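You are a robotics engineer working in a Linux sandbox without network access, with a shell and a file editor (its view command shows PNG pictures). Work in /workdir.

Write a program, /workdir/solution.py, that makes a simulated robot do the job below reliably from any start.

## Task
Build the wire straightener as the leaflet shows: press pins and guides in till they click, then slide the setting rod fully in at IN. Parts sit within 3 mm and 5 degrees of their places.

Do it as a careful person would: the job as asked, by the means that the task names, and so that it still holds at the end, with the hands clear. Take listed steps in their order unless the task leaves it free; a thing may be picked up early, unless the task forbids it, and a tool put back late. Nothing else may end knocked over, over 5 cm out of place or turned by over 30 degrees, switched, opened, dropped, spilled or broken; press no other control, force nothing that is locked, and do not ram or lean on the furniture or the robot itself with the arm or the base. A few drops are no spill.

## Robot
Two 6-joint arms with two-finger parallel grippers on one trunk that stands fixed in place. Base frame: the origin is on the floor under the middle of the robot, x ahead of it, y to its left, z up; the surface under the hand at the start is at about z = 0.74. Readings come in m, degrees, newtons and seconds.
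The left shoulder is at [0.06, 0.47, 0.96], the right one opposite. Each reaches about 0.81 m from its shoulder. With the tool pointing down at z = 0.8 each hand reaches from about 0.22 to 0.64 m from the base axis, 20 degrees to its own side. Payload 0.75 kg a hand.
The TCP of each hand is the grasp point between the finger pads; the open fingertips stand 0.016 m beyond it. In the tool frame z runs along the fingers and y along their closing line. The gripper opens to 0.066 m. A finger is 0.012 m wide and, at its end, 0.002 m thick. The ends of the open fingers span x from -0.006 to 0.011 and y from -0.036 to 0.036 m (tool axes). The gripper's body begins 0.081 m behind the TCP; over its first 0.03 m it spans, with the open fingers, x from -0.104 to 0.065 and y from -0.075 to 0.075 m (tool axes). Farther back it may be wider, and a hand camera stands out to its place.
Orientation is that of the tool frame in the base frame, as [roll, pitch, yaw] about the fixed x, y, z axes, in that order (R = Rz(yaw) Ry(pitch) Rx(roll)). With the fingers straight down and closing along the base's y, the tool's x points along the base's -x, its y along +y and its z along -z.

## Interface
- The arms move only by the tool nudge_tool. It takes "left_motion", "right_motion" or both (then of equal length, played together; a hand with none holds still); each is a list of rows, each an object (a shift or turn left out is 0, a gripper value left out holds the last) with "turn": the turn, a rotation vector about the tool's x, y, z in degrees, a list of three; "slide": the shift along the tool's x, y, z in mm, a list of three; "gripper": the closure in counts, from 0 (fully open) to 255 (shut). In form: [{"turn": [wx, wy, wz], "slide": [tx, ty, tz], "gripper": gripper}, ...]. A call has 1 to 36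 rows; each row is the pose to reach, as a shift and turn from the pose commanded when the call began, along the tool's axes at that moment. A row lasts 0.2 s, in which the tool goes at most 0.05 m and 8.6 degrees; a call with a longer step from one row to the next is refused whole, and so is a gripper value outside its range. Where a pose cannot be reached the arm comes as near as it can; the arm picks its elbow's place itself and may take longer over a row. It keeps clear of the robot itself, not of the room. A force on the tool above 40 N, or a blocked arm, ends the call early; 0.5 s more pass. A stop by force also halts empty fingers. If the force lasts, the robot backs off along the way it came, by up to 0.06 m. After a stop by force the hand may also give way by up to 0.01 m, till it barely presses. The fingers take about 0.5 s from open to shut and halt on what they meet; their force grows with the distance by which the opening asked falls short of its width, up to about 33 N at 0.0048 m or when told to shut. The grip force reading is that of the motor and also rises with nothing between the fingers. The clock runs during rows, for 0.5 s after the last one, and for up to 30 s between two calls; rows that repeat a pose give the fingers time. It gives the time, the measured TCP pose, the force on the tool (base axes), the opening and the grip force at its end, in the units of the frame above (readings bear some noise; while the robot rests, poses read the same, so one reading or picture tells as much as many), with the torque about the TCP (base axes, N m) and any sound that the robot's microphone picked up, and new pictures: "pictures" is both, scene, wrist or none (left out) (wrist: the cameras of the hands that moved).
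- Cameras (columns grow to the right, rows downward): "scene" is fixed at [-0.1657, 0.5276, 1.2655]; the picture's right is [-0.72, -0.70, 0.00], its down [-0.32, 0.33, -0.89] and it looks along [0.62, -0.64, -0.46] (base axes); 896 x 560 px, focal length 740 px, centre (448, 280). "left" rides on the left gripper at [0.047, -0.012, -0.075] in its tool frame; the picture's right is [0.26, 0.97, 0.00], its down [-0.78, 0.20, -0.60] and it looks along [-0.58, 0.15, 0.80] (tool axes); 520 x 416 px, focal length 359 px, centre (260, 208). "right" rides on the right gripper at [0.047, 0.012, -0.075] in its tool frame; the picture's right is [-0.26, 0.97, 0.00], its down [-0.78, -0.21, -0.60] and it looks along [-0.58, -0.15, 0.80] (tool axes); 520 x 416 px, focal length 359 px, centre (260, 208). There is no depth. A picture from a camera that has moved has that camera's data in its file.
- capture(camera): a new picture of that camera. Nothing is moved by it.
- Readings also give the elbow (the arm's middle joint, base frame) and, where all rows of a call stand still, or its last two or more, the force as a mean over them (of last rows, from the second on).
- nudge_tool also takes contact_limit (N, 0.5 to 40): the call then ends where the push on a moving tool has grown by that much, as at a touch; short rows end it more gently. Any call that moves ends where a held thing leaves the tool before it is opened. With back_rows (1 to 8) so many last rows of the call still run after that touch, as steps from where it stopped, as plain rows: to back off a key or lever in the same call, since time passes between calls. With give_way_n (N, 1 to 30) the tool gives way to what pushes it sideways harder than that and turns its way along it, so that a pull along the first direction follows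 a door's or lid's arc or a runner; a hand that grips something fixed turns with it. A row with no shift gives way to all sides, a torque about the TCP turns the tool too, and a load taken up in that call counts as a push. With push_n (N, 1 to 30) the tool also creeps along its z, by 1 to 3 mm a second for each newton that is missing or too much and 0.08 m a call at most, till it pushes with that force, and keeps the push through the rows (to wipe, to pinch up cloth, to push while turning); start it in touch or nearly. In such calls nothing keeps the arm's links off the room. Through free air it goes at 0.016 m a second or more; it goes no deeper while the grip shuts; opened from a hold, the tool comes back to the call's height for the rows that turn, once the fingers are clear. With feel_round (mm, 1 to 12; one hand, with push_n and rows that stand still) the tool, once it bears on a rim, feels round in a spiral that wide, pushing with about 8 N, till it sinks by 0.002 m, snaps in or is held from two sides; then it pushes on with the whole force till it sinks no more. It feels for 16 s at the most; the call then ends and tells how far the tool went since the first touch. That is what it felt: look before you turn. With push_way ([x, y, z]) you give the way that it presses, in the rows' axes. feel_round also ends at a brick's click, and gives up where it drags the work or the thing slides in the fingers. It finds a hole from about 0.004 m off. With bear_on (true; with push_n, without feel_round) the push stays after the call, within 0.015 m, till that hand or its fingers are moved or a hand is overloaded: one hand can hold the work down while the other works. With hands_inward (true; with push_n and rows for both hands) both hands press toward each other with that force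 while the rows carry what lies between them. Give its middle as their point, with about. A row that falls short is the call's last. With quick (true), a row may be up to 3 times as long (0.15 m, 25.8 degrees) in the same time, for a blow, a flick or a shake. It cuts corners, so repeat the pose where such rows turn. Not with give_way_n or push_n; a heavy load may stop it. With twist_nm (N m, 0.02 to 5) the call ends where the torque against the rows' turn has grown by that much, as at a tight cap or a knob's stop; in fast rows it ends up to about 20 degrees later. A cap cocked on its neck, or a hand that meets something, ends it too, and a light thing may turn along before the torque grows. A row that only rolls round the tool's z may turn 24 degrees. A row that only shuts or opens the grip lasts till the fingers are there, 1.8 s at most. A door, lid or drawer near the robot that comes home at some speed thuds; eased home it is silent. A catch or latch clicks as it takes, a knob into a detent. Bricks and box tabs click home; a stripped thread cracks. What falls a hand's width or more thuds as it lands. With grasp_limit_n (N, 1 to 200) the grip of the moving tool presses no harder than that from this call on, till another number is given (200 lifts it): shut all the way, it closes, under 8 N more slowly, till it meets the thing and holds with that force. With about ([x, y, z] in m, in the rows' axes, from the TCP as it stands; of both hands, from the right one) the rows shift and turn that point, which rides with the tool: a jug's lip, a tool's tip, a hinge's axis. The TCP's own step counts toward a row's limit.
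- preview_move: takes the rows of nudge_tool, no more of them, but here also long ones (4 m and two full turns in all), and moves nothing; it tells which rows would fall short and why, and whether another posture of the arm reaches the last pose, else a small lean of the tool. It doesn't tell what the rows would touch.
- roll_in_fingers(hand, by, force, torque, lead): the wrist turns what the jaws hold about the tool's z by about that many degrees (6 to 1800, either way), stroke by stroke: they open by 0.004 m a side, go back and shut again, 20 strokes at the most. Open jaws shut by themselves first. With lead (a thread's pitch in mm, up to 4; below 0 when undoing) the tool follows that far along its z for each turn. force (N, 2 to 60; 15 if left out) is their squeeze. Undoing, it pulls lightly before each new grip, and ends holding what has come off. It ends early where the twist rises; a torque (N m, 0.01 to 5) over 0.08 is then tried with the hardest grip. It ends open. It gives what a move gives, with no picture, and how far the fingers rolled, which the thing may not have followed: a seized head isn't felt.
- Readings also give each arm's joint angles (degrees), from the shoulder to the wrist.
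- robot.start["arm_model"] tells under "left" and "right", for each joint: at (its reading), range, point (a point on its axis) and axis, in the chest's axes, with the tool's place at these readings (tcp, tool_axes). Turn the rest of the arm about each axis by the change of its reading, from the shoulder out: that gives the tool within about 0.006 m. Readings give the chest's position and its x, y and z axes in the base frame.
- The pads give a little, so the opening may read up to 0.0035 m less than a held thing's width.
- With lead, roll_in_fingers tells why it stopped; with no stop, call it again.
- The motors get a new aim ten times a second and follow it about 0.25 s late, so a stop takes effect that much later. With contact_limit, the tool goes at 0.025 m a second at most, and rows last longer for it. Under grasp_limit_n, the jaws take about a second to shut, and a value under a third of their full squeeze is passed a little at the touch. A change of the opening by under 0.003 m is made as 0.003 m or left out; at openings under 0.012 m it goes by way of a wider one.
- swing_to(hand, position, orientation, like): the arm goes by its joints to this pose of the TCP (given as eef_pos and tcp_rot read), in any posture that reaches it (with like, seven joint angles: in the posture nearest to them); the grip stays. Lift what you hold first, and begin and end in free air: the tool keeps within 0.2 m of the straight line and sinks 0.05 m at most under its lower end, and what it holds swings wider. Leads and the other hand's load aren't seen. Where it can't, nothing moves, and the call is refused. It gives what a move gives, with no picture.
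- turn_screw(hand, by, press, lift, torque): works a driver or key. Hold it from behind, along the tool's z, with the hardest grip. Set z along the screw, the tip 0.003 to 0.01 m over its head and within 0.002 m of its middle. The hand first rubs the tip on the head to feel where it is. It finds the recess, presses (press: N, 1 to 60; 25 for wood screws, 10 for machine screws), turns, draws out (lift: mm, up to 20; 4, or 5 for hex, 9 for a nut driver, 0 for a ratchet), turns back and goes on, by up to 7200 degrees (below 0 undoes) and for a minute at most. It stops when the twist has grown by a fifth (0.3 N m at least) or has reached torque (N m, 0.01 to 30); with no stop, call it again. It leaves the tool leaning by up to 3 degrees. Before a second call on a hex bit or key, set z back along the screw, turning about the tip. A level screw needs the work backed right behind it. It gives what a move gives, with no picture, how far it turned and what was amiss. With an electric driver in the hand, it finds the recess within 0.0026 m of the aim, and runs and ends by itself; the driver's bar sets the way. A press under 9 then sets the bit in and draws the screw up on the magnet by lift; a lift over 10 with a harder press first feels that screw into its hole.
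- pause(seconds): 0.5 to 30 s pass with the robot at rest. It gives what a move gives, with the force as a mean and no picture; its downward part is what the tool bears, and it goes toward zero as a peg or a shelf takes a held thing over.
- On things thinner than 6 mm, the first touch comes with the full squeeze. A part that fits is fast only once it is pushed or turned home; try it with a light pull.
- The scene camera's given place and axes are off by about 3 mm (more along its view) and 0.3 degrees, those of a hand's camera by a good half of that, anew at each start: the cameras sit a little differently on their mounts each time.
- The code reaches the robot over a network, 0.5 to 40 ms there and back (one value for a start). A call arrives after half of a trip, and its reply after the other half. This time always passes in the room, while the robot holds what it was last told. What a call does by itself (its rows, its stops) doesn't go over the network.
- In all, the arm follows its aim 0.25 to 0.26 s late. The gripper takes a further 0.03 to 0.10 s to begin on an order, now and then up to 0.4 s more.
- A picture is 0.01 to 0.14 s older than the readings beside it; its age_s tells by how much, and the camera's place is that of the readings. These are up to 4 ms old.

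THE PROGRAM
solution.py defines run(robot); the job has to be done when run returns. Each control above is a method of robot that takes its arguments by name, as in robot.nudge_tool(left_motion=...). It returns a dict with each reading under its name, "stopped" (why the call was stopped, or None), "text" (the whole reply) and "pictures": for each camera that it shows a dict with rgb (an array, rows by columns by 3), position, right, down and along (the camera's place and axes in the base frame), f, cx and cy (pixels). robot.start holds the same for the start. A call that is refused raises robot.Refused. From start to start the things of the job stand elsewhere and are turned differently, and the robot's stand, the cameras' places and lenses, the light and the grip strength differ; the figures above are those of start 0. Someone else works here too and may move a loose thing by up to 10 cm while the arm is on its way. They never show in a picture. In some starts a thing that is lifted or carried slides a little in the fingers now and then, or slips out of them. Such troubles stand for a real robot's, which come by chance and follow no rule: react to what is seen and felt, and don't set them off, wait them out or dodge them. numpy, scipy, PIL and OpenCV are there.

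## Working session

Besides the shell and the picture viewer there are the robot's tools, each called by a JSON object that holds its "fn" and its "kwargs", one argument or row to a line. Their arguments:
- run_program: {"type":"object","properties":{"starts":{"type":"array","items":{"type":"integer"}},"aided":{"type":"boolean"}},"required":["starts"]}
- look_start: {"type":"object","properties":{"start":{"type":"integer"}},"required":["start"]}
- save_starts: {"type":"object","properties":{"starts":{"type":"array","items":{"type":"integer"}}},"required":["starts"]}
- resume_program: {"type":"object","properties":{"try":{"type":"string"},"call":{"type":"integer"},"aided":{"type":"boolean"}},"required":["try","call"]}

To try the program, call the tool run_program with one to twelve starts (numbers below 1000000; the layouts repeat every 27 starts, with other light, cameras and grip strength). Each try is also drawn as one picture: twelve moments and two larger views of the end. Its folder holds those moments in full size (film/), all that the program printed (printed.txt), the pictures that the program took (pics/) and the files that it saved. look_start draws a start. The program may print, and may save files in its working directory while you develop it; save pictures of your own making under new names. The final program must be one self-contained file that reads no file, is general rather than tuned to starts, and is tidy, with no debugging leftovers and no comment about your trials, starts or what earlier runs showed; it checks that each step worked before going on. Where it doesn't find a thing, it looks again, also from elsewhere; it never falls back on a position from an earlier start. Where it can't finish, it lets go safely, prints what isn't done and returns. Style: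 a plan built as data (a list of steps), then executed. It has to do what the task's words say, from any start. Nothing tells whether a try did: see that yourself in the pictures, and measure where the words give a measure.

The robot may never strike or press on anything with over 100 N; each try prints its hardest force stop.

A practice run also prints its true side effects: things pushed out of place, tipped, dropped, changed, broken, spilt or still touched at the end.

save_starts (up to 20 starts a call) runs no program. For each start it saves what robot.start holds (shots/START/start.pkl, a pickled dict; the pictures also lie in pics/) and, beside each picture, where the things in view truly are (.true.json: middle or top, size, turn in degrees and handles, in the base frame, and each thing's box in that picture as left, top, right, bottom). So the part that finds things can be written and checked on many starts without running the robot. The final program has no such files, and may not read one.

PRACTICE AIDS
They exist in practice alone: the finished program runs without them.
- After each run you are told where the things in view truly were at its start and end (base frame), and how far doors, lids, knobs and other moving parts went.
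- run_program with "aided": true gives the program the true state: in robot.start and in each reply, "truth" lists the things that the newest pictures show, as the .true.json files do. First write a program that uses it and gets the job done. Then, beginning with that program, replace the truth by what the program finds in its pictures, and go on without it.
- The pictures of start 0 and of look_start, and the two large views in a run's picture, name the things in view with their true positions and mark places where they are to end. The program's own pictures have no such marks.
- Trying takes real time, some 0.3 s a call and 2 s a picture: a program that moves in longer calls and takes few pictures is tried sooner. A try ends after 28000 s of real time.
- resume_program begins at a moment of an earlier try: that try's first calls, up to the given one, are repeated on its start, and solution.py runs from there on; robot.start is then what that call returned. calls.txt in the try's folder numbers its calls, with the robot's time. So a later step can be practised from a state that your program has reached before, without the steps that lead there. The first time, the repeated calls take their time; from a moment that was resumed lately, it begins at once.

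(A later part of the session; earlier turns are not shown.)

```bash
cd /workdir && sed -n 1,420p src/m_work*
```

```text
# ------------------------------------------------------------------ handling parts

STILL, SLID = (1.5, 0.6, 2, 0.6, 0.6, 0.6), (4, 0.8, 4, 1.5, 14, 1.5)   # spreads of a part in the fingers


@dataclass
class Hold:
    """A part in a hand."""
    arm: Arm
    part: Thing         # in the tool's frame
    width: float
    seat: Seat = None   # the seat that it has entered

    @property
    def thing(self):
        return Thing(self.part.model, self.arm.tool() @ self.part.pose)

    @property
    def shape(self):
        return Shape(carry(self.part.pose, self.part.model.shape.points), self.part.solids)

    def tool_for(self, pose):
        return pose @ invert(self.part.pose)

    def foot(self, pose):
        """The point of the tool frame that is the middle of the part's underside at a pose."""
        heights = carry(pose, self.part.model.shape.points)[:, Z]
        return self.shape.points[heights < heights.min() + 0.5].mean(0)


def squared(approach, held):
    """Where a part ends up in the fingers: as nominal along and about the closing line, else where it lay."""
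    offset = untwist(invert(approach) @ invert(held) @ shift(*PAD))
    return shift(offset[0], 0.0, offset[2]) @ turn(Y, offset[4]) @ shift(*-PAD) @ held


class Handler(Explorer):
    """Picks parts up and puts them down."""

    def __init__(self, robot):
        super().__init__(robot)
        self.hold = None
        self.aimed = []   # the arm with the tool pose that it last went for

    @cached_property
    def planner(self):
        return Planner(self.arms, self.scene)

    def obstacles(self, arm):
        return super().obstacles(arm) + (self.hold.thing.solids if self.hold and self.hold.arm is not arm else [])

    def opening_for(self, arm, tool, width, *without):
        """The opening that leaves as much room outside the fingers as between them and the part."""
        obstacles = self.scene.near(place_of(tool), 150.0, *without)
        extras = np.arange(4.0, 17.0, 2.0)
        gaps = [arm.gaps(moved(tool, 3.0 * UP)[None], width + extra, obstacles)[0] for extra in extras]
        return width + extras[np.argmax(np.minimum(extras / 2, gaps) + 0.01 * extras)]

    def standoff(self, arm, tool):
        """A posture a little way back from a tool pose, from where its camera sees the place."""
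        poses = moved(tool @ shift(z=np.array([-40, -32, -25, -10, 0, 0])), np.outer([0, 8, 14, 28, 30, 20], UP))
        q = arm.joints_for(poses)
        room = np.minimum(arm.gaps(poses, arm.opening, self.obstacles(arm)), 6.0)
        return q[np.argmax(np.where(arm.can_take(q), room, NO) - 0.5 * np.arange(len(q)))]

    def refit(self, thing, view):
        """Corrects a loose part's pose from a close picture; strikes it off the map if it is not there."""
        others = self.scene.near(thing.place, 120.0, thing)
        found = fit_part(thing.model, thing.pose, [view], (2, 2, 0.6, 1.5, 1.5, 4), others, draws=400)
        log('  refit', thing.model.name, place_of(found.pose) - thing.place, '%.2f %d' % (found.support, found.count))  #DBG
        show('refit', [view], thing.model, found.pose, others)  #DBG
        if found.support < thing.model.support - 0.05:
            self.scene.forget(thing)
            raise Missing(thing.place, view)
        before, thing.pose = thing.pose, found.pose
        if angle_between(before[:3, Z], found.pose[:3, Z]) > 25:
            raise Setback("the %s lies otherwise than thought" % thing.model.name)

    def grasp(self, move, locate):
        """Shuts the fingers on a part after a close look at it; gives the hold."""
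        arm, thing = move.arm, move.thing
        self.aimed = [(arm, thing.pose @ move.approach)]
        self.park(self.other(arm))
        self.rig.grip(arm, min(OPEN, move.width + 24.0))
        locate(thing, self.view_from(arm, self.standoff(arm, thing.pose @ move.approach)))
        tool = thing.pose @ move.approach
        askew = abs((move.approach @ move.held)[Y, Y]) < 0.99
        opening = self.opening_for(arm, tool, move.width + 4.0 * askew, thing)
        self.rig.grip(arm, opening)
        self.rig.track(arm, tool @ shift(z=np.array([-24.0, -12.0, 0.0])))
        tolerance = np.array([1.5, 0.25 * (opening - move.width), 1.5])
        miss = self.rig.settle(arm, tool, PAD, tolerance)
        if (abs(miss) >= tolerance).any():
            self.rig.relax(arm)   # a finger may rest on something, and slip off it as it shuts
        if length(miss) > 4.5:
            raise Setback("the fingers do not get to the %s" % thing.model.name)
        self.rig.grip(arm, 0.0)
        log('  gripped %.1f of %.1f from %.1f' % (arm.opening, move.width, opening), miss)  #DBG
        if not -3.0 < arm.opening - move.width < 1.0:
            raise Setback("the fingers missed the %s" % thing.model.name)
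        return Hold(arm, Thing(thing.model, squared(move.approach @ invert(tool) @ arm.tool(), move.held)), move.width)

    def pick(self, move):
        self.hold = self.grasp(move, self.refit)
        self.scene.forget(move.thing)
        self.lift()

    def lift(self):
        arm = self.hold.arm
        self.gauge([self.look(arm, self.rig.glide(arm, moved(arm.tool(), LIFT * UP), picture=True, rests=1))])

    def gauge(self, views, others=(), spread=STILL):
        """Measures how the part sits in the fingers."""
        hold, tool = self.hold, self.hold.arm.tool()
        if hold.arm.opening < 5.0:
            self.hold = None
            raise Missing(hold.thing.place, views[0])
        model, pose = hold.part.model, hold.thing.pose
        found = still = fit(model, pose, views, spread, others, tool, 800)
        pad = tool @ shift(*PAD)
        for angles, draws in (([0.0], 1500), ([-75.0, -50.0, -25.0, 25.0, 50.0, 75.0], 500)):
            for turned in pad @ turn(Y, angles) @ invert(pad) @ pose:
                slid = fit(model, turned, views, SLID, others, tool, draws)
                if slid.count > 24 and slid.support > still.support + 0.12 and slid.merit > found.merit:
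                    found = slid
            if found.support > 0.45 or still.count < 24:
                break
        log('  gauge', untwist(shift(*-PAD) @ invert(tool) @ found.pose @ invert(hold.part.pose) @ shift(*PAD)), '%.2f %.2f %d' % (still.support, found.support, found.count))  #DBG
        show('gauge', views, hold.part.model, found.pose, others)  #DBG
        if found.support > (0.45 if found is still else 0.55):
            hold.part.pose = invert(tool) @ found.pose

    def face(self, way, lift=LIFT):
        """Of the frames that leave the part in hand the same, chooses the best for going a way."""
        hold = self.hold
        turned = self.planner.delivery(hold.arm, hold.part, hold.width, way, lift)
        if turned is None:
            raise Setback("the %s has slid in the fingers" % hold.part.model.name)
        hold.part.pose = hold.part.pose @ invert(turned)
        self.aimed = [(hold.arm, hold.tool_for(way[0][0]))]

    def carry_over(self, pose, height):
        """Takes the part in hand to some height over a pose, and gives a picture from there."""
        hold = self.hold
        return self.view_from(hold.arm, hold.arm.joints_for(moved(hold.tool_for(pose), height * UP)), hold.shape)

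    def put_down(self, stop):
        hold, arm = self.hold, self.hold.arm
        self.face([(stop,)])
        self.gauge([self.carry_over(stop, LIFT)])
        tool, foot = hold.tool_for(stop), hold.foot(stop)
        goal = carry(tool, foot[None])[0]
        self.rig.track(arm, moved(tool, np.outer([14, 3], UP)))
        self.rig.sink(arm, foot, goal[Z] - 2.0)
        thing = Thing(hold.part.model, moved(stop, (arm.point(foot) - goal) * [1, 1, 0]))
        thing.pose = moved(thing.pose, -self.scene.clearance(thing) * UP)
        self.refit(thing, self.release(thing))

    def release(self, thing):
        """Leaves the part in hand, puts it on the map as the given thing, and gives a picture of it."""
        hold, self.hold = self.hold, None
        opening = self.opening_for(hold.arm, hold.arm.tool(), hold.width)
        if hold.seat:
            self.scene.fitted[hold.seat] = thing
        else:
            self.scene.loose.append(thing)
        return self.let_go(hold.arm, opening)

    def let_go(self, arm, opening):
        """Opens the fingers, draws them back and gives a picture from there."""
        self.rig.relax(arm)
        self.rig.grip(arm, opening)
        return self.look(arm, self.draw_back(arm, picture=True, rests=1))

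    def draw_back(self, arm, **options):
        tool = arm.tool()
        self.rig.glide(arm, moved(tool @ shift(z=-8.0), 8.0 * UP), 0.15)
        return self.rig.follow(arm, self.standoff(arm, moved(tool, 10.0 * UP))[None], pace=0.3, **options)

    def come_clear(self):
        """Empties the hand and takes it out from among the parts."""
        hold, arm = self.hold, self.rig.working
        if hold and hold.seat:
            self.release(hold.thing)
        elif hold:
            with suppress(Setback):
                self.park(self.other(hold.arm))
            if hold.thing.place[Z] < BENCH + 60.0:
                with suppress(Setback):
                    self.lift()
            if self.hold:
                self.put_down(self.planner.any_stop(hold.arm, hold.part, hold.width))
        elif arm.point(PAD)[Z] < BENCH + 55.0:
            with suppress(Setback):
                self.let_go(arm, min(OPEN, arm.opening + 7.0))


# ------------------------------------------------------------------ fitting parts into the bed

BED_STILL, BED_PUSHED = (1.5, 1.5, 1.0, 0.3, 0.3, 0.5), (6, 6, 1.0, 0.3, 0.3, 3)
IN_SEAT, BY_SEAT = (0.4, 0.4, 1.5, 1.5, 1.5, 1), (3, 3, 4, 6, 6, 6)
GENTLY, FIRMLY = (2, 5, 8), (4, 8, 12, 16, 20, 23, 26)   # newtons
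TIP = np.array([[0.0, 0.0, -ROD_TIP]])


class Fitter(Handler):
    """Sets parts into the bed and checks them."""

    def __init__(self, robot):
        super().__init__(robot)
        self.presses = Counter()   # how often each part has been pressed
        self.clicked = set()       # the parts that were heard to go home

    def screens(self, *without):
        """What may hide things in the bed from a camera."""
        return self.scene.near(self.scene.bed.place, 200.0, *without) + (self.hold.thing.solids if self.hold else [])

    def sight_bed(self, view, pushed=False):
        """The bed's pose as a camera sees it."""
        scene, whole, others = self.scene, self.scene.assembly(), self.screens(*self.scene.firm())
        found = fit(whole, scene.bed.pose, [view], BED_STILL, others, draws=400)
        if pushed and found.support < 0.6:
            farther = fit(whole, scene.bed.pose, [view], BED_PUSHED, others, draws=1500)
            found = farther if farther.support > found.support + 0.05 else found
        log('  bed', untwist(invert(scene.bed.pose) @ found.pose), '%.2f %d' % (found.support, found.count))  #DBG
        show('bed', [view], whole, found.pose, others)  #DBG
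        if found.support < 0.42:
            raise Setback("the bed is not where it was")
        return found.pose

    def follow_bed(self, view):
        """Like `sight_bed`, and brings the map up to date."""
        bed = self.sight_bed(view, pushed=True)
        self.scene.move_bed(bed)
        return bed

    def anchor(self, view):
        """Follows the bed in a picture, and gives that with its camera moved to agree with the map."""
        bed = self.follow_bed(view)
        return view.shifted(self.scene.bed.pose @ invert(bed))

    def anchored(self, views):
        """Those pictures that show the bed, with their cameras moved to agree with the map."""
        shifted = []
        for view in views:
            with suppress(Setback):
                shifted.append(view.shifted(self.scene.bed.pose @ invert(self.sight_bed(view))))
        return shifted

    def measure(self, seat, views):
        """Looks in anchored pictures for a seat's part, along its way in."""
        thing, home = self.scene.fitted[seat], self.scene.bed.pose @ seat.pose
        heights = (invert(home) @ thing.pose)[Z, 3] + np.arange(-9.0, 9.1, 3.0)
        found = max((fit_part(seat.model, home @ shift(z=height), views, IN_SEAT, self.screens(thing), home, 60)
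                     for height in np.unique(heights.clip(0.0, seat.depth))), key=lambda found: found.merit)
        log('  CHECK', seat.model.name, np.array(seat.stance(invert(self.scene.bed.pose) @ found.pose)), '%.2f %d' % (found.support, found.count), len(views))  #DBG
        show('check', views, seat.model, found.pose, self.screens(thing))  #DBG
        return found

    def astray(self, seat, views, pose):
        """Looks in anchored pictures for a seat's part about a pose, and leaning in or on the seat's mouth."""
        model, others = seat.model, self.screens(self.scene.fitted[seat])
        fits = [fit(model, pose, views, BY_SEAT, others, draws=1200)]
        if model is not ROD:
            tilt, lean, flip = combinations(np.arange(8, 81, 14), np.arange(0, 360, 30), model.ends)
            sole = shift(z=model.shape.points[:, Z].min())
            poses = (self.scene.bed.pose @ seat.pose @ shift(z=seat.depth) @ sole
                     @ turn(Z, lean) @ turn(Y, tilt) @ turn(Z, -lean) @ invert(sole) @ turn(X, flip))
            offsets = lattice(*[np.arange(-8.0, 8.1, 2.0)] * 2, np.arange(-min(seat.depth, 16.0), 5.0, 2.0))
            scores = scan(model, poses, offsets, views, 1.5)
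            fits += [fit(model, moved(poses[k], offsets[scores[k].argmax()]), views, LEANING, others, draws=300)
                     for k in np.argsort(-scores.max(1))[:8]]
        found = max(fits, key=lambda found: found.merit)
        log('  ASTRAY', np.array(seat.stance(invert(self.scene.bed.pose) @ found.pose)), '%.2f %d' % (found.support, found.count))  #DBG
        show('astray', views, model, found.pose, others)  #DBG
        return found

    def judge(self, seat, pose):
        """Notes from its measured pose whether a part is at home, stands proud in its seat, or lies loose."""
        scene, thing = self.scene, self.scene.fitted[seat]
        height, miss, tilt = seat.stance(invert(scene.bed.pose) @ pose)
        if height > seat.depth + 1.0 or miss > 3.0 or tilt > 14.0:
            scene.forget(thing)
            scene.loose.append(Thing(thing.model, pose))
        else:
            level = height < seat.leeway and tilt < min(9.0, 300.0 / seat.depth)
            at_home = level and (self.presses[thing] or not seat.clicks)
            scene.put(seat, None if at_home else max(height, 0.0))

    def check(self, seat, view):
        """Judges a part that was just left in its seat, from the hand's picture and one from the side."""
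        found = self.measure(seat, [self.anchor(view)] + self.anchored([self.side_view(view.arm)]))
        if found.support < 0.5 or seat.stance(invert(self.scene.bed.pose) @ found.pose)[1] > 2.5:
            raise Missing(place_of(found.pose), view)
        self.judge(seat, found.pose)

    def heard_home(self, seat, clicks):
        """Notes that a part is at home if there has been a click since there were so many; tells whether."""
        if self.rig.clicks > clicks:
            self.scene.put(seat, None)
            self.clicked.add(self.scene.fitted[seat])
        return self.rig.clicks > clicks

    def mouth(self, seat, view, bed):
        """The pose at which a part first meets its seat, going by the part beneath if a picture shows that."""
        pose = bed @ seat.pose @ shift(z=seat.depth)
        if seat.under:
            nominal, others = bed @ seat.under.pose, self.screens(self.scene.fitted[seat.under])
            lean = 4.0 if seat.under.model is BUSH else 1.0
            found = fit(seat.under.model, nominal, [view], (0.7, 0.7, 0.3, lean, lean, 0), others, draws=200)
            log('    under', untwist(invert(nominal) @ found.pose), '%.2f %d' % (found.support, found.count))  #DBG
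            show('under', [view], seat.under.model, found.pose, others)  #DBG
            if found.support > 0.6 and found.count > 20:
                return found.pose @ invert(nominal) @ pose
        return pose

    def cross_check(self, view, side):
        """Settles with a picture from the side how the part in hand is turned; gives the fit in that picture."""
        hold, tool = self.hold, self.hold.arm.tool()
        model, pose = hold.part.model, hold.thing.pose
        others = self.scene.near(hold.thing.place, 200.0)
        ends = [fit(model, pose @ turn(X, flip), [side], (1.5, 1.5, 1.5, 0.8, 2, 0.8), others, tool, 600)
                for flip in model.ends]
        merits = [found.merit - 0.25 * length(place_of(found.pose - pose)) for found in ends]
        if merits[-1] > merits[0] + 0.8:
            show('flip', [side], model, ends[-1].pose, others)  #DBG
            hold.part.pose, self.aimed = hold.part.pose @ turn(X, 180), []
            raise Setback("the guide is held upside down")
        pivot, angles = tool @ shift(*hold.part.place), np.arange(-15.0, 15.1, 3.0)
        guesses = pivot @ turn(Y, angles) @ invert(pivot) @ pose
        own = [fit(model, guess, [view], (1.5, 0.6, 2, 0.6, 0.1, 0.6), (), tool, 60) for guess in guesses]
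        seen = [fit(model, guess, [side], (1, 1, 1, 0.8, 0.1, 0.8), others, tool, 60)
                for guess in moved(guesses, place_of(ends[0].pose - pose))]
        scores = np.pad(compared(own) + compared(seen), 1, constant_values=-1.0)
        scores = np.convolve(scores, [0.25, 0.5, 0.25], "valid")
        best = np.argmax(scores - 0.004 * abs(angles) - 0.02 * (angles != 0))
        log('  cross', angles[best], (100 * scores).astype(int), place_of(seen[best].pose - own[best].pose), '%.2f %d %.2f %d' % (own[best].support, own[best].count, seen[best].support, seen[best].count))  #DBG
        show('side', [side], model, seen[best].pose, others)  #DBG
        if own[best].support > 0.45:
            hold.part.pose = invert(tool) @ own[best].pose
        return seen[best]

    def sight_entry(self, seat):
        """The tool pose that brings the part in hand to its seat's mouth, from two lines of sight."""
        hold, arm = self.hold, self.hold.arm
        view, side = self.look(arm), self.side_view(arm)
        self.gauge([view])
        part, bed = self.cross_check(view, side), self.follow_bed(view)
        sightings = [(view, hold.thing.pose, bed)]
        if part.support > 0.5 and part.count > 15:
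            with suppress(Setback):
                sightings.append((side, part.pose, self.sight_bed(side)))
        sole = shift(z=seat.model.shape.points[:, Z].min())
        ways = [place_of((self.mouth(seat, view, bed) - part) @ sole) for view, part, bed in sightings]
        way = triangulated(np.array(ways), np.array([view.eye - hold.thing.place for view, *_ in sightings]))
        log('  ENTRY', *ways, way)  #DBG
        pose = bed @ seat.pose @ shift(z=seat.depth)
        return hold.tool_for(moved(pose, place_of((hold.thing.pose - pose) @ sole) + way))

    def land(self, seat):
        """Lowers the part in hand onto its seat's mouth; gives the tool pose there, or None if it is off."""
        arm, tool = self.hold.arm, self.sight_entry(seat)
        foot = self.hold.foot(seat.pose)
        self.rig.aim(arm, tool, foot, 0.6)
        self.rig.sink(arm, foot, carry(tool, foot[None])[0, Z] - 2.6)
        way = carry(tool, foot[None])[0] - arm.point(foot)
        log('  LANDED', seat.model.name, -way, 'tilt %.0f' % angle_between(tool[:3, Z], -UP))  #DBG
        if way[Z] < -8.0:
            raise Setback("something is in the way of the %s" % seat.model.name)
        if way[Z] < 2.2:
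            tool, foot = self.sight_entry(seat), self.hold.foot(seat.pose)
            way = carry(tool, foot[None])[0] - arm.point(foot)
        return tool if way[Z] > 2.2 or length(way[:2]) < 1.5 else None

    def set_in(self, seat):
        """Lowers the part in hand into its seat, watched by the other hand, and lets go."""
        hold, arm, mouth = self.hold, self.hold.arm, seat.pose @ shift(z=seat.depth)
        self.face(self.planner.way_into(seat), seat.lift)
        view = self.carry_over(self.scene.bed.pose @ mouth, 18.0)
        self.gauge([view])
        bed, clicks = self.follow_bed(view), self.rig.clicks
        tool, last = hold.tool_for(bed @ mouth), hold.tool_for(bed @ seat.pose @ shift(z=seat.way[0]))
        sight = unit(place_of(tool @ arm.lens() - bed @ mouth))
        postures = [*arm.joints_for(np.array([moved(tool, 5.0 * UP), last])),
                    self.standoff(arm, moved(last, 10.0 * UP))]
        self.post(self.other(arm), carry(bed @ mouth @ shift(z=5.0), seat.model.core[::3]), postures,
                  lambda rays: length(np.cross(rays, sight)) * (1.0 - 0.3 * (rays[:, Z] > 0.9)))
        for _ in range(5):
            self.rig.hover(arm, tool, hold.foot(mouth))
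            self.rig.aim(arm, tool, hold.foot(mouth), 2.0)
            entry = self.land(seat)
            if entry is not None:
                sunk = self.rig.bear_down(arm, entry, hold.foot(mouth), seat.depth - seat.way[0], GENTLY)
                log('  SUNK %.1f of %.1f' % (sunk, seat.depth - seat.way[0]))  #DBG
                if sunk > seat.bite:
                    hold.seat = seat
                    pose = self.scene.bed.pose @ mouth @ shift(z=-min(sunk, seat.depth))
                    view = self.release(Thing(seat.model, pose))
                    if not self.heard_home(seat, clicks):
                        self.check(seat, view)
                    return
                tool = entry
        self.rig.hover(arm, tool, hold.foot(mouth))
        raise Setback("the %s does not go in" % seat.model.name)

    def reach_for(self, seat):
        """Brings shut fingertips near a part in its seat; gives the arm, and its pose and point of touch."""
        arm, tool, tip = self.planner.presser(seat)
        self.aimed, grip = [(arm, tool)], invert(self.scene.bed.pose) @ tool
        self.presses[self.scene.fitted[seat]] += 1
        self.park(self.other(arm))
        self.rig.grip(arm, 36.0)
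        bed = self.follow_bed(self.view_from(arm, self.standoff(arm, tool)))
        self.rig.grip(arm, 0.0)
        self.rig.glide(arm, moved(bed @ grip, 16.0 * (bed @ seat.pose)[:3, Z]), 0.2)
        return arm, bed @ grip, tip

    def press(self, seat):
```

```bash
cd /workdir && sed -n 420,530p src/m_work*; cat src/z_run*
```

```text
    def press(self, seat):
        """Presses an upright part with the shut fingertips; tells whether it clicked."""
        height, clicks = self.scene.left(seat), self.rig.clicks
        arm, tool, tip = self.reach_for(seat)
        self.rig.hover(arm, tool, tip)
        self.rig.aim(arm, tool, tip, 1.0)
        self.rig.sink(arm, tip, carry(tool, tip[None])[0, Z] - height - 2.0)
        self.rig.bear_down(arm, tool, tip, height + 8.0, FIRMLY if seat.clicks else GENTLY)
        log('  PRESSED %.1f' % height, self.rig.clicks - clicks)  #DBG
        self.rig.relax(arm)
        self.rig.glide(arm, moved(arm.tool(), 25.0 * UP), 0.2)
        return self.heard_home(seat, clicks)

    def push_home(self, seat):
        """Pushes the rod home with the shut fingertips, which leaves its tip free to find the far guide."""
        left, out = self.scene.left(seat), (self.scene.bed.pose @ seat.pose)[:3, Z]
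        arm, tool, tip = self.reach_for(seat)
        trim = self.rig.track(arm, moved(tool, np.outer([10, 6, 3], out)))
        for goal in np.linspace(0.0, left + 1.5 + self.presses[self.scene.fitted[seat]], int(left / 5) + 3)[1:]:
            trim = self.rig.track(arm, [moved(tool, -goal * out)], trim)
            gone = (carry(tool, tip[None])[0] - arm.point(tip)) @ out
            log('  PUSH %.1f %.1f of %.1f' % (goal, gone, left), self.rig.reply[arm.hand + '_ft_force'] @ out)  #DBG
            if gone < goal - 6.0:
                break
        self.scene.put(seat, max(left - gone, 0.0))
        self.rig.relax(arm)
        self.rig.glide(arm, moved(arm.tool(), 12.0 * out), 0.15)
        self.draw_back(arm)
        self.rig.grip(arm, 36.0)   # any nearer, an opening finger could get under the handle
        self.check(seat, self.look(arm))

    def sight_rod(self, *earlier):
        """Measures the rod in hand from the side, and in earlier pictures given in the tool's frame."""
        hold, tool = self.hold, self.hold.arm.tool()
        views = [self.anchor(self.side_view(hold.arm))] + [view.shifted(tool) for view in earlier]
        self.gauge(views, self.scene.near(self.scene.bed.place, 200.0), (1.5, 1.5, 1.5, 1.2, 1.2, 1.2))
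        log('  ROD', np.array(WIRE_PATH.stance(invert(self.scene.bed.pose) @ self.hold.thing.pose)), 'tip', carry(invert(self.scene.bed.pose) @ self.hold.thing.pose, TIP)[0] - [-85, 0, 7.5], 'handle', place_of(invert(self.scene.bed.pose) @ self.hold.thing.pose) - [-100, 0, 7.5], 'bed', self.scene.bed.place[:2], heading(self.scene.bed.pose[:3, X]), self.rig.reply[self.hold.arm.hand + '_ft_force'])  #DBG
        return WIRE_PATH.stance(invert(self.scene.bed.pose) @ hold.thing.pose)

    def rod_tools(self, left):
        """Tool poses that hold the rod on the wire's path at distances from home."""
        return self.hold.tool_for(self.scene.bed.pose @ WIRE_PATH.pose @ shift(z=np.array(left, float)))

    def watch_rod(self, direction):
        """Posts the other hand to look at the rod's way in from about a direction, or from its opposite."""
        arm, path = self.hold.arm, self.scene.bed.pose @ WIRE_PATH.pose
        postures = [arm.joints, *arm.joints_for(self.rod_tools(np.linspace(0, WIRE_PATH.way[-1], 4)))]
        self.post(self.other(arm), carry(path, np.outer([0, 20, 45, 70], UP)), postures,
                  lambda rays: 3.0 * abs(rays @ unit(direction)))

    def thread(self, seat):
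        """Puts the tip of the rod in hand into the first guide, then slides the rod in."""
        hold, arm = self.hold, self.hold.arm
        self.face(self.planner.way_into(seat), seat.lift)
        self.gauge([self.carry_over(self.scene.bed.pose @ seat.pose @ shift(z=seat.way[-1]), 15.0)])
        for _ in range(4):
            self.watch_rod(self.scene.bed.pose[:3, Y])
            view = self.anchor(self.side_view(arm))
            self.watch_rod(np.cross(self.scene.bed.pose[:3, X], view.eye - self.scene.bed.place))
            first, trim = view.shifted(invert(arm.tool())), 0.0
            for ahead in (26, 14, 6):
                self.sight_rod(first)
                trim = self.rig.track(arm, self.rod_tools([seat.depth + ahead]), trim)
            self.sight_rod(first)
            self.rig.settle(arm, self.rod_tools(seat.depth + 6), carry(hold.part.pose, TIP)[0], 1.2)
            trim = self.rig.track(arm, self.rod_tools(seat.depth + np.array([1, -4, -10])), trim)
            left, miss, _ = self.sight_rod(first)
            if left < seat.depth - seat.bite and miss < 2.5:
                hold.seat = seat
                return self.slide((0.0, 10.0, 20.0), trim)
            self.rig.track(arm, self.rod_tools(seat.depth + np.array([10, 30])))
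        raise Setback("the rod does not go in")

    def rod_left(self):
        """How far the rod in hand is from home, with the bed sighted anew."""
        view = self.anchor(self.side_view(self.hold.arm))  #DBG
        show('slide', [view], ROD, self.hold.thing.pose, self.scene.near(self.scene.bed.place, 200.0))  #DBG
        log('  ROD', np.array(WIRE_PATH.stance(invert(self.scene.bed.pose) @ self.hold.thing.pose)), 'tip', carry(invert(self.scene.bed.pose) @ self.hold.thing.pose, TIP)[0] - [-85, 0, 7.5], 'handle', place_of(invert(self.scene.bed.pose) @ self.hold.thing.pose) - [-100, 0, 7.5], 'bed', self.scene.bed.place[:2], heading(self.scene.bed.pose[:3, X]), self.rig.reply[self.hold.arm.hand + '_ft_force'])  #DBG
        self.follow_bed(self.side_view(self.hold.arm))  #FINAL
        return WIRE_PATH.stance(invert(self.scene.bed.pose) @ self.hold.thing.pose)[0]

    def slide(self, run_ups, trim=0.0):
        """Slides the rod in hand between the rollers, anew where it sticks, and lets go short of the far guide."""
        hold, left, last = self.hold, self.rod_left(), WIRE_PATH.way[0]
        for run_up in run_ups:
            if run_up:
                left = min(max(left, last) + run_up, WIRE_PATH.depth - 10.0)
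                trim = self.rig.track(hold.arm, self.rod_tools([left]))
            before = np.inf
            while last + 6.0 < left < before - 1.0:
                trim = self.rig.track(hold.arm, self.rod_tools(np.linspace(left, max(left - 32.0, last), 3)[1:]), trim)
                left, before = self.rod_left(), left
            if left < last + 6.0:
                break
        self.check(hold.seat, self.release(hold.thing))
        self.park(self.other(hold.arm))

    def slide_anew(self, seat):
        """Takes the rod again where it sticks in the bed, draws it back a little and slides it in."""
        thing = self.scene.fitted[seat]
        move = self.planner.regrip(thing, [(thing.pose, thing), (self.planner.way_into(seat)[0][0], thing)], self.arms)
        if move.worth == NO:
            self.presses[thing] = 0
            raise Setback("the rod cannot be taken again")
        self.hold = self.grasp(move, self.refit)
        self.hold.seat, self.hold.part.pose = seat, invert(move.arm.tool()) @ thing.pose
        self.scene.forget(thing)
        self.watch_rod(self.scene.bed.pose[:3, Y])
        self.slide((15.0, 25.0))


# ------------------------------------------------------------------ the job

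MOST_MOVES = 28   # for one seat, with those that mend setbacks
MOST_HAULS = 12
TROUBLES = Setback, ValueError   # the latter from a fit or a posture that has no solution


@dataclass(eq=False)
class Step:
    words: str
    action: Callable   # makes one move for a seat, or for the step if it has no seats
    seats: list = ()


class Builder(Fitter):
    """Works through the steps and mends what goes wrong."""

    def __init__(self, robot):
        super().__init__(robot)
        self.done = set()        # the finished steps among those without seats
        self.moves = Counter()   # made for each seat, for each step without seats, and with the bed
        self.tugged = set()      # the seats of pins that have drawn the bed since they were last pressed

    def prepare(self, step):
        self.survey()
        self.done.add(step)

    def make_room(self, step):
        move = self.planner.clearing()
        if move:
            self.make(move)
        else:
            self.done.add(step)

    def make(self, move):
        """Picks a part up; tells whether it is still in hand and bound for the bed."""
        log('MOVE', move.thing.model.name, move.arm.hand, move.thing.place, 'final' if move.stop is None else place_of(move.stop), 'worth %.1f' % move.worth, 'tilt %.0f' % angle_between((move.thing.pose @ move.approach)[:3, Z], -UP), 't %.0f' % self.rig.reply['time_s'])  #DBG
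        self.pick(move)
        if move.stop is not None:
            self.put_down(move.stop)
        return move.stop is None

    def fetch(self, seat):
        """Makes one move toward a seat; tells whether its part is in hand now."""
        may_haul = seat.model in (GUIDE, ROD) and self.moves[BED] < MOST_HAULS
        if may_haul and self.planner.awkward(seat, self.scene.bed.pose):
            stretch = self.planner.haul()
            if stretch:
                self.haul(*stretch)
                return False
        return self.make(self.planner.plan(seat))

    def haul(self, move, beds):
        """Draws the bed over the bench by a part that stands in it."""
        log('HAUL', move.thing.model.name, move.arm.hand, self.scene.bed.place, heading(self.scene.bed.pose[:3, X]), '->', place_of(beds[-1]), heading(beds[-1, :3, X]), 'worth %.1f' % move.worth, 'tilt %.0f' % angle_between((move.thing.pose @ move.approach)[:3, Z], -UP))  #DBG
        self.moves[BED] += 1
        arm = self.grasp(move, lambda thing, view: self.follow_bed(view)).arm
        grip = invert(self.scene.bed.pose) @ arm.tool()
        self.tugged = {PINS[0], PINS[-1]}
        came = self.rig.drag(arm, beds @ grip, PAD)
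        self.scene.move_bed(arm.tool() @ invert(grip))
        self.let_go(arm, self.opening_for(arm, arm.tool(), move.width, move.thing))
        if not came:
            raise Setback("the bed does not follow the hand")
        self.find_bed()
        log('  hauled', self.scene.bed.place, heading(self.scene.bed.pose[:3, X]))  #DBG

    def stand_in(self, seat):
        """One move for an upright part; one that will not be pressed home is taken out again."""
        thing = self.scene.fitted.get(seat)
        if thing is None:
            if self.fetch(seat):
                self.set_in(seat)
                self.park(self.other(self.rig.working))
        elif self.presses[thing] >= 3:
            self.scene.forget(thing)
            self.scene.loose.append(thing)
        elif not self.press(seat):
            raise Setback("the %s was not heard to go home" % seat.model.name)

    def confirm(self, step):
        """Presses the tugged pins again, and others too while fewer clicks have held than there are pins and guides."""
        fitted = self.scene.fitted
        seats = [seat for seat in GUIDES[::-1] + PINS if seat in fitted]
        short = self.rig.clicks < len(seats)
        due = [seat for seat in seats if seat in self.tugged or (short and self.moves[step, seat] < 2)]
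        if due:
            seat = min(due, key=lambda seat: self.moves[step, seat] + 2 * (fitted[seat] in self.clicked))
            self.moves[step, seat] += 1
            self.tugged.discard(seat)
            self.press(seat)
        else:
            self.done.add(step)

    def slide_in(self, seat):
        """One move for the rod."""
        thing = self.scene.fitted.get(seat)
        if thing is None:
            if self.fetch(seat):
                self.thread(seat)
        elif self.presses[thing] >= 3 or self.scene.left(seat) > seat.way[1]:
            self.slide_anew(seat)
        else:
            self.push_home(seat)

    def find_bed(self):
        """Looks for the bed from several sides, and all over the bench if need be; gives close pictures of it."""
        scene, before = self.scene, self.scene.bed.place
        views = self.pictures_of(before, 3)
        if not scene.refind_bed(views) and not scene.refind_bed(self.tour(scene.middle)):
            raise Setback("the bed is not to be seen")
        return self.pictures_of(scene.bed.place, 3) if length(scene.bed.place - before) > 30.0 else views

    def audit(self, views, goal):
        """Checks what stands in the bed, unless its click has held, and whether a part has fallen into the goal."""
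        scene, views = self.scene, self.anchored(views)
        held = self.rig.clicks >= sum(seat.clicks for seat in scene.seated)
        certain, guess = scene.seated & set(PINS + GUIDES * held), None
        if isinstance(goal, Seat) and goal not in scene.fitted and goal.model is not ROD:
            guess = scene.fitted[goal] = Thing(goal.model, scene.bed.pose @ goal.pose @ shift(z=goal.way[0]))
        for seat, thing in reversed(list(scene.fitted.items())):
            if seat in certain or any(top.under is seat for top in scene.fitted):
                continue
            found = self.measure(seat, views)
            if views and found.support < 0.55 and (thing is not guess or seat.model is GUIDE):
                astray = self.astray(seat, views, found.pose)
                found = astray if astray.support > max(0.6, found.support + 0.1) and astray.count > 60 else found
            if found.support > (0.62 if thing is guess else 0.48) and found.count > 25:
                scene.loose = [other for other in scene.loose
                               if other.model is not seat.model or length(other.place - place_of(found.pose)) > 12.0]
                self.judge(seat, found.pose)
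            elif found.count > 40 or seat not in scene.seated:
                scene.forget(thing)

    def review(self, views, *area):
        """Brings the map of the loose parts up to date; tells whether none is lost."""
        scene = self.scene
        scene.weed(views)
        if scene.missing(ROD):
            scene.stand = scene.find_block(STAND, views, BENCH) or scene.stand
            scene.find_rod(views)
        Search(scene, views, *area).run()
        log('REVIEW missing', [scene.missing(model) for model in KIT], 'bed', scene.bed.place, heading(scene.bed.pose[:3, X]))  #DBG
        return not any(map(scene.missing, KIT))

    def recover(self, setback, goal):
        """Comes clear after a setback and looks about, farther afield if something is lost."""
        scene, missing = self.scene, isinstance(setback, Missing)
        place, *views = setback.args if missing else [self.rig.working.point(PAD)]
        self.planner.shunned += [] if missing else self.aimed
        self.aimed = []
        self.come_clear()
        if not any(map(parked, self.arms)):
            self.park_both()
        close = self.find_bed()
        self.audit(close, goal)
        views += close + (self.pictures_of(place, 3) if length((place - scene.bed.place)[:2]) > 70.0 else [])
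        if not self.review(views, place, 140.0, 0.7):
            self.review(views + self.tour(scene.middle), scene.middle, 400.0)

    def pending(self, plan):
        """What is left of the steps: a seat that is begun comes first, then the far before the near."""
        def rank(seat):
            return (seat not in self.scene.fitted, -(self.scene.bed.pose @ seat.pose)[X, 3]) if self.scene else ()

        done = self.done | (self.scene.seated if self.scene else set())
        return [(step, goal) for step in plan for goal in sorted(step.seats, key=rank) or [step] if goal not in done]

    def execute(self, plan):
        """Works through the steps, going back to any that has come undone."""
        setback = None
        while self.pending(plan):
            step, goal = self.pending(plan)[0]
            self.moves[goal] += 1
            if self.moves[goal] > (MOST_MOVES if self.scene else 3):
                break
            try:
                if setback and self.scene:
                    self.recover(setback, goal)
                else:
                    CHECKPOINT(self, goal)  #DBG
                    step.action(self, goal)
                setback = None
            except TROUBLES as trouble:
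                log('SETBACK', type(trouble).__name__, trouble.args[0])  #DBG
                setback = trouble

    def withdraw(self):
        """Leaves both hands empty and clear."""
        for _ in range(3):
            with suppress(*TROUBLES):
                if self.scene:
                    self.come_clear()
                return self.park_both()


PLAN = [Step("map the bench", Builder.prepare),
        Step("move parts away that the work would hem in", Builder.make_room),
        Step("set the five bushes into the bed", Builder.stand_in, BUSHES),
        Step("put a roller on each bush", Builder.stand_in, ROLLERS),
        Step("press the five axle pins in till they click", Builder.stand_in, PINS),
        Step("press the two wire guides in till they click", Builder.stand_in, GUIDES),
        Step("make sure that all pins and guides have clicked", Builder.confirm),
        Step("slide the setting rod fully in at IN", Builder.slide_in, [WIRE_PATH]),
        Step("make sure that the rod has lifted no pin or guide", Builder.confirm)]


def run(robot):
    builder = Builder(robot)
    builder.execute(PLAN)
    builder.withdraw()
    left = Counter(step for step, _ in builder.pending(PLAN))
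    for step, count in left.items():
        print("Not done: %s%s." % (step.words, " (%d left)" % count if len(step.seats) > 1 else ""))
    if not left:
        print("The wire straightener is built; %d of its %d pins and guides were heard to click."
              % (builder.rig.clicks, len(PINS + GUIDES)))
```

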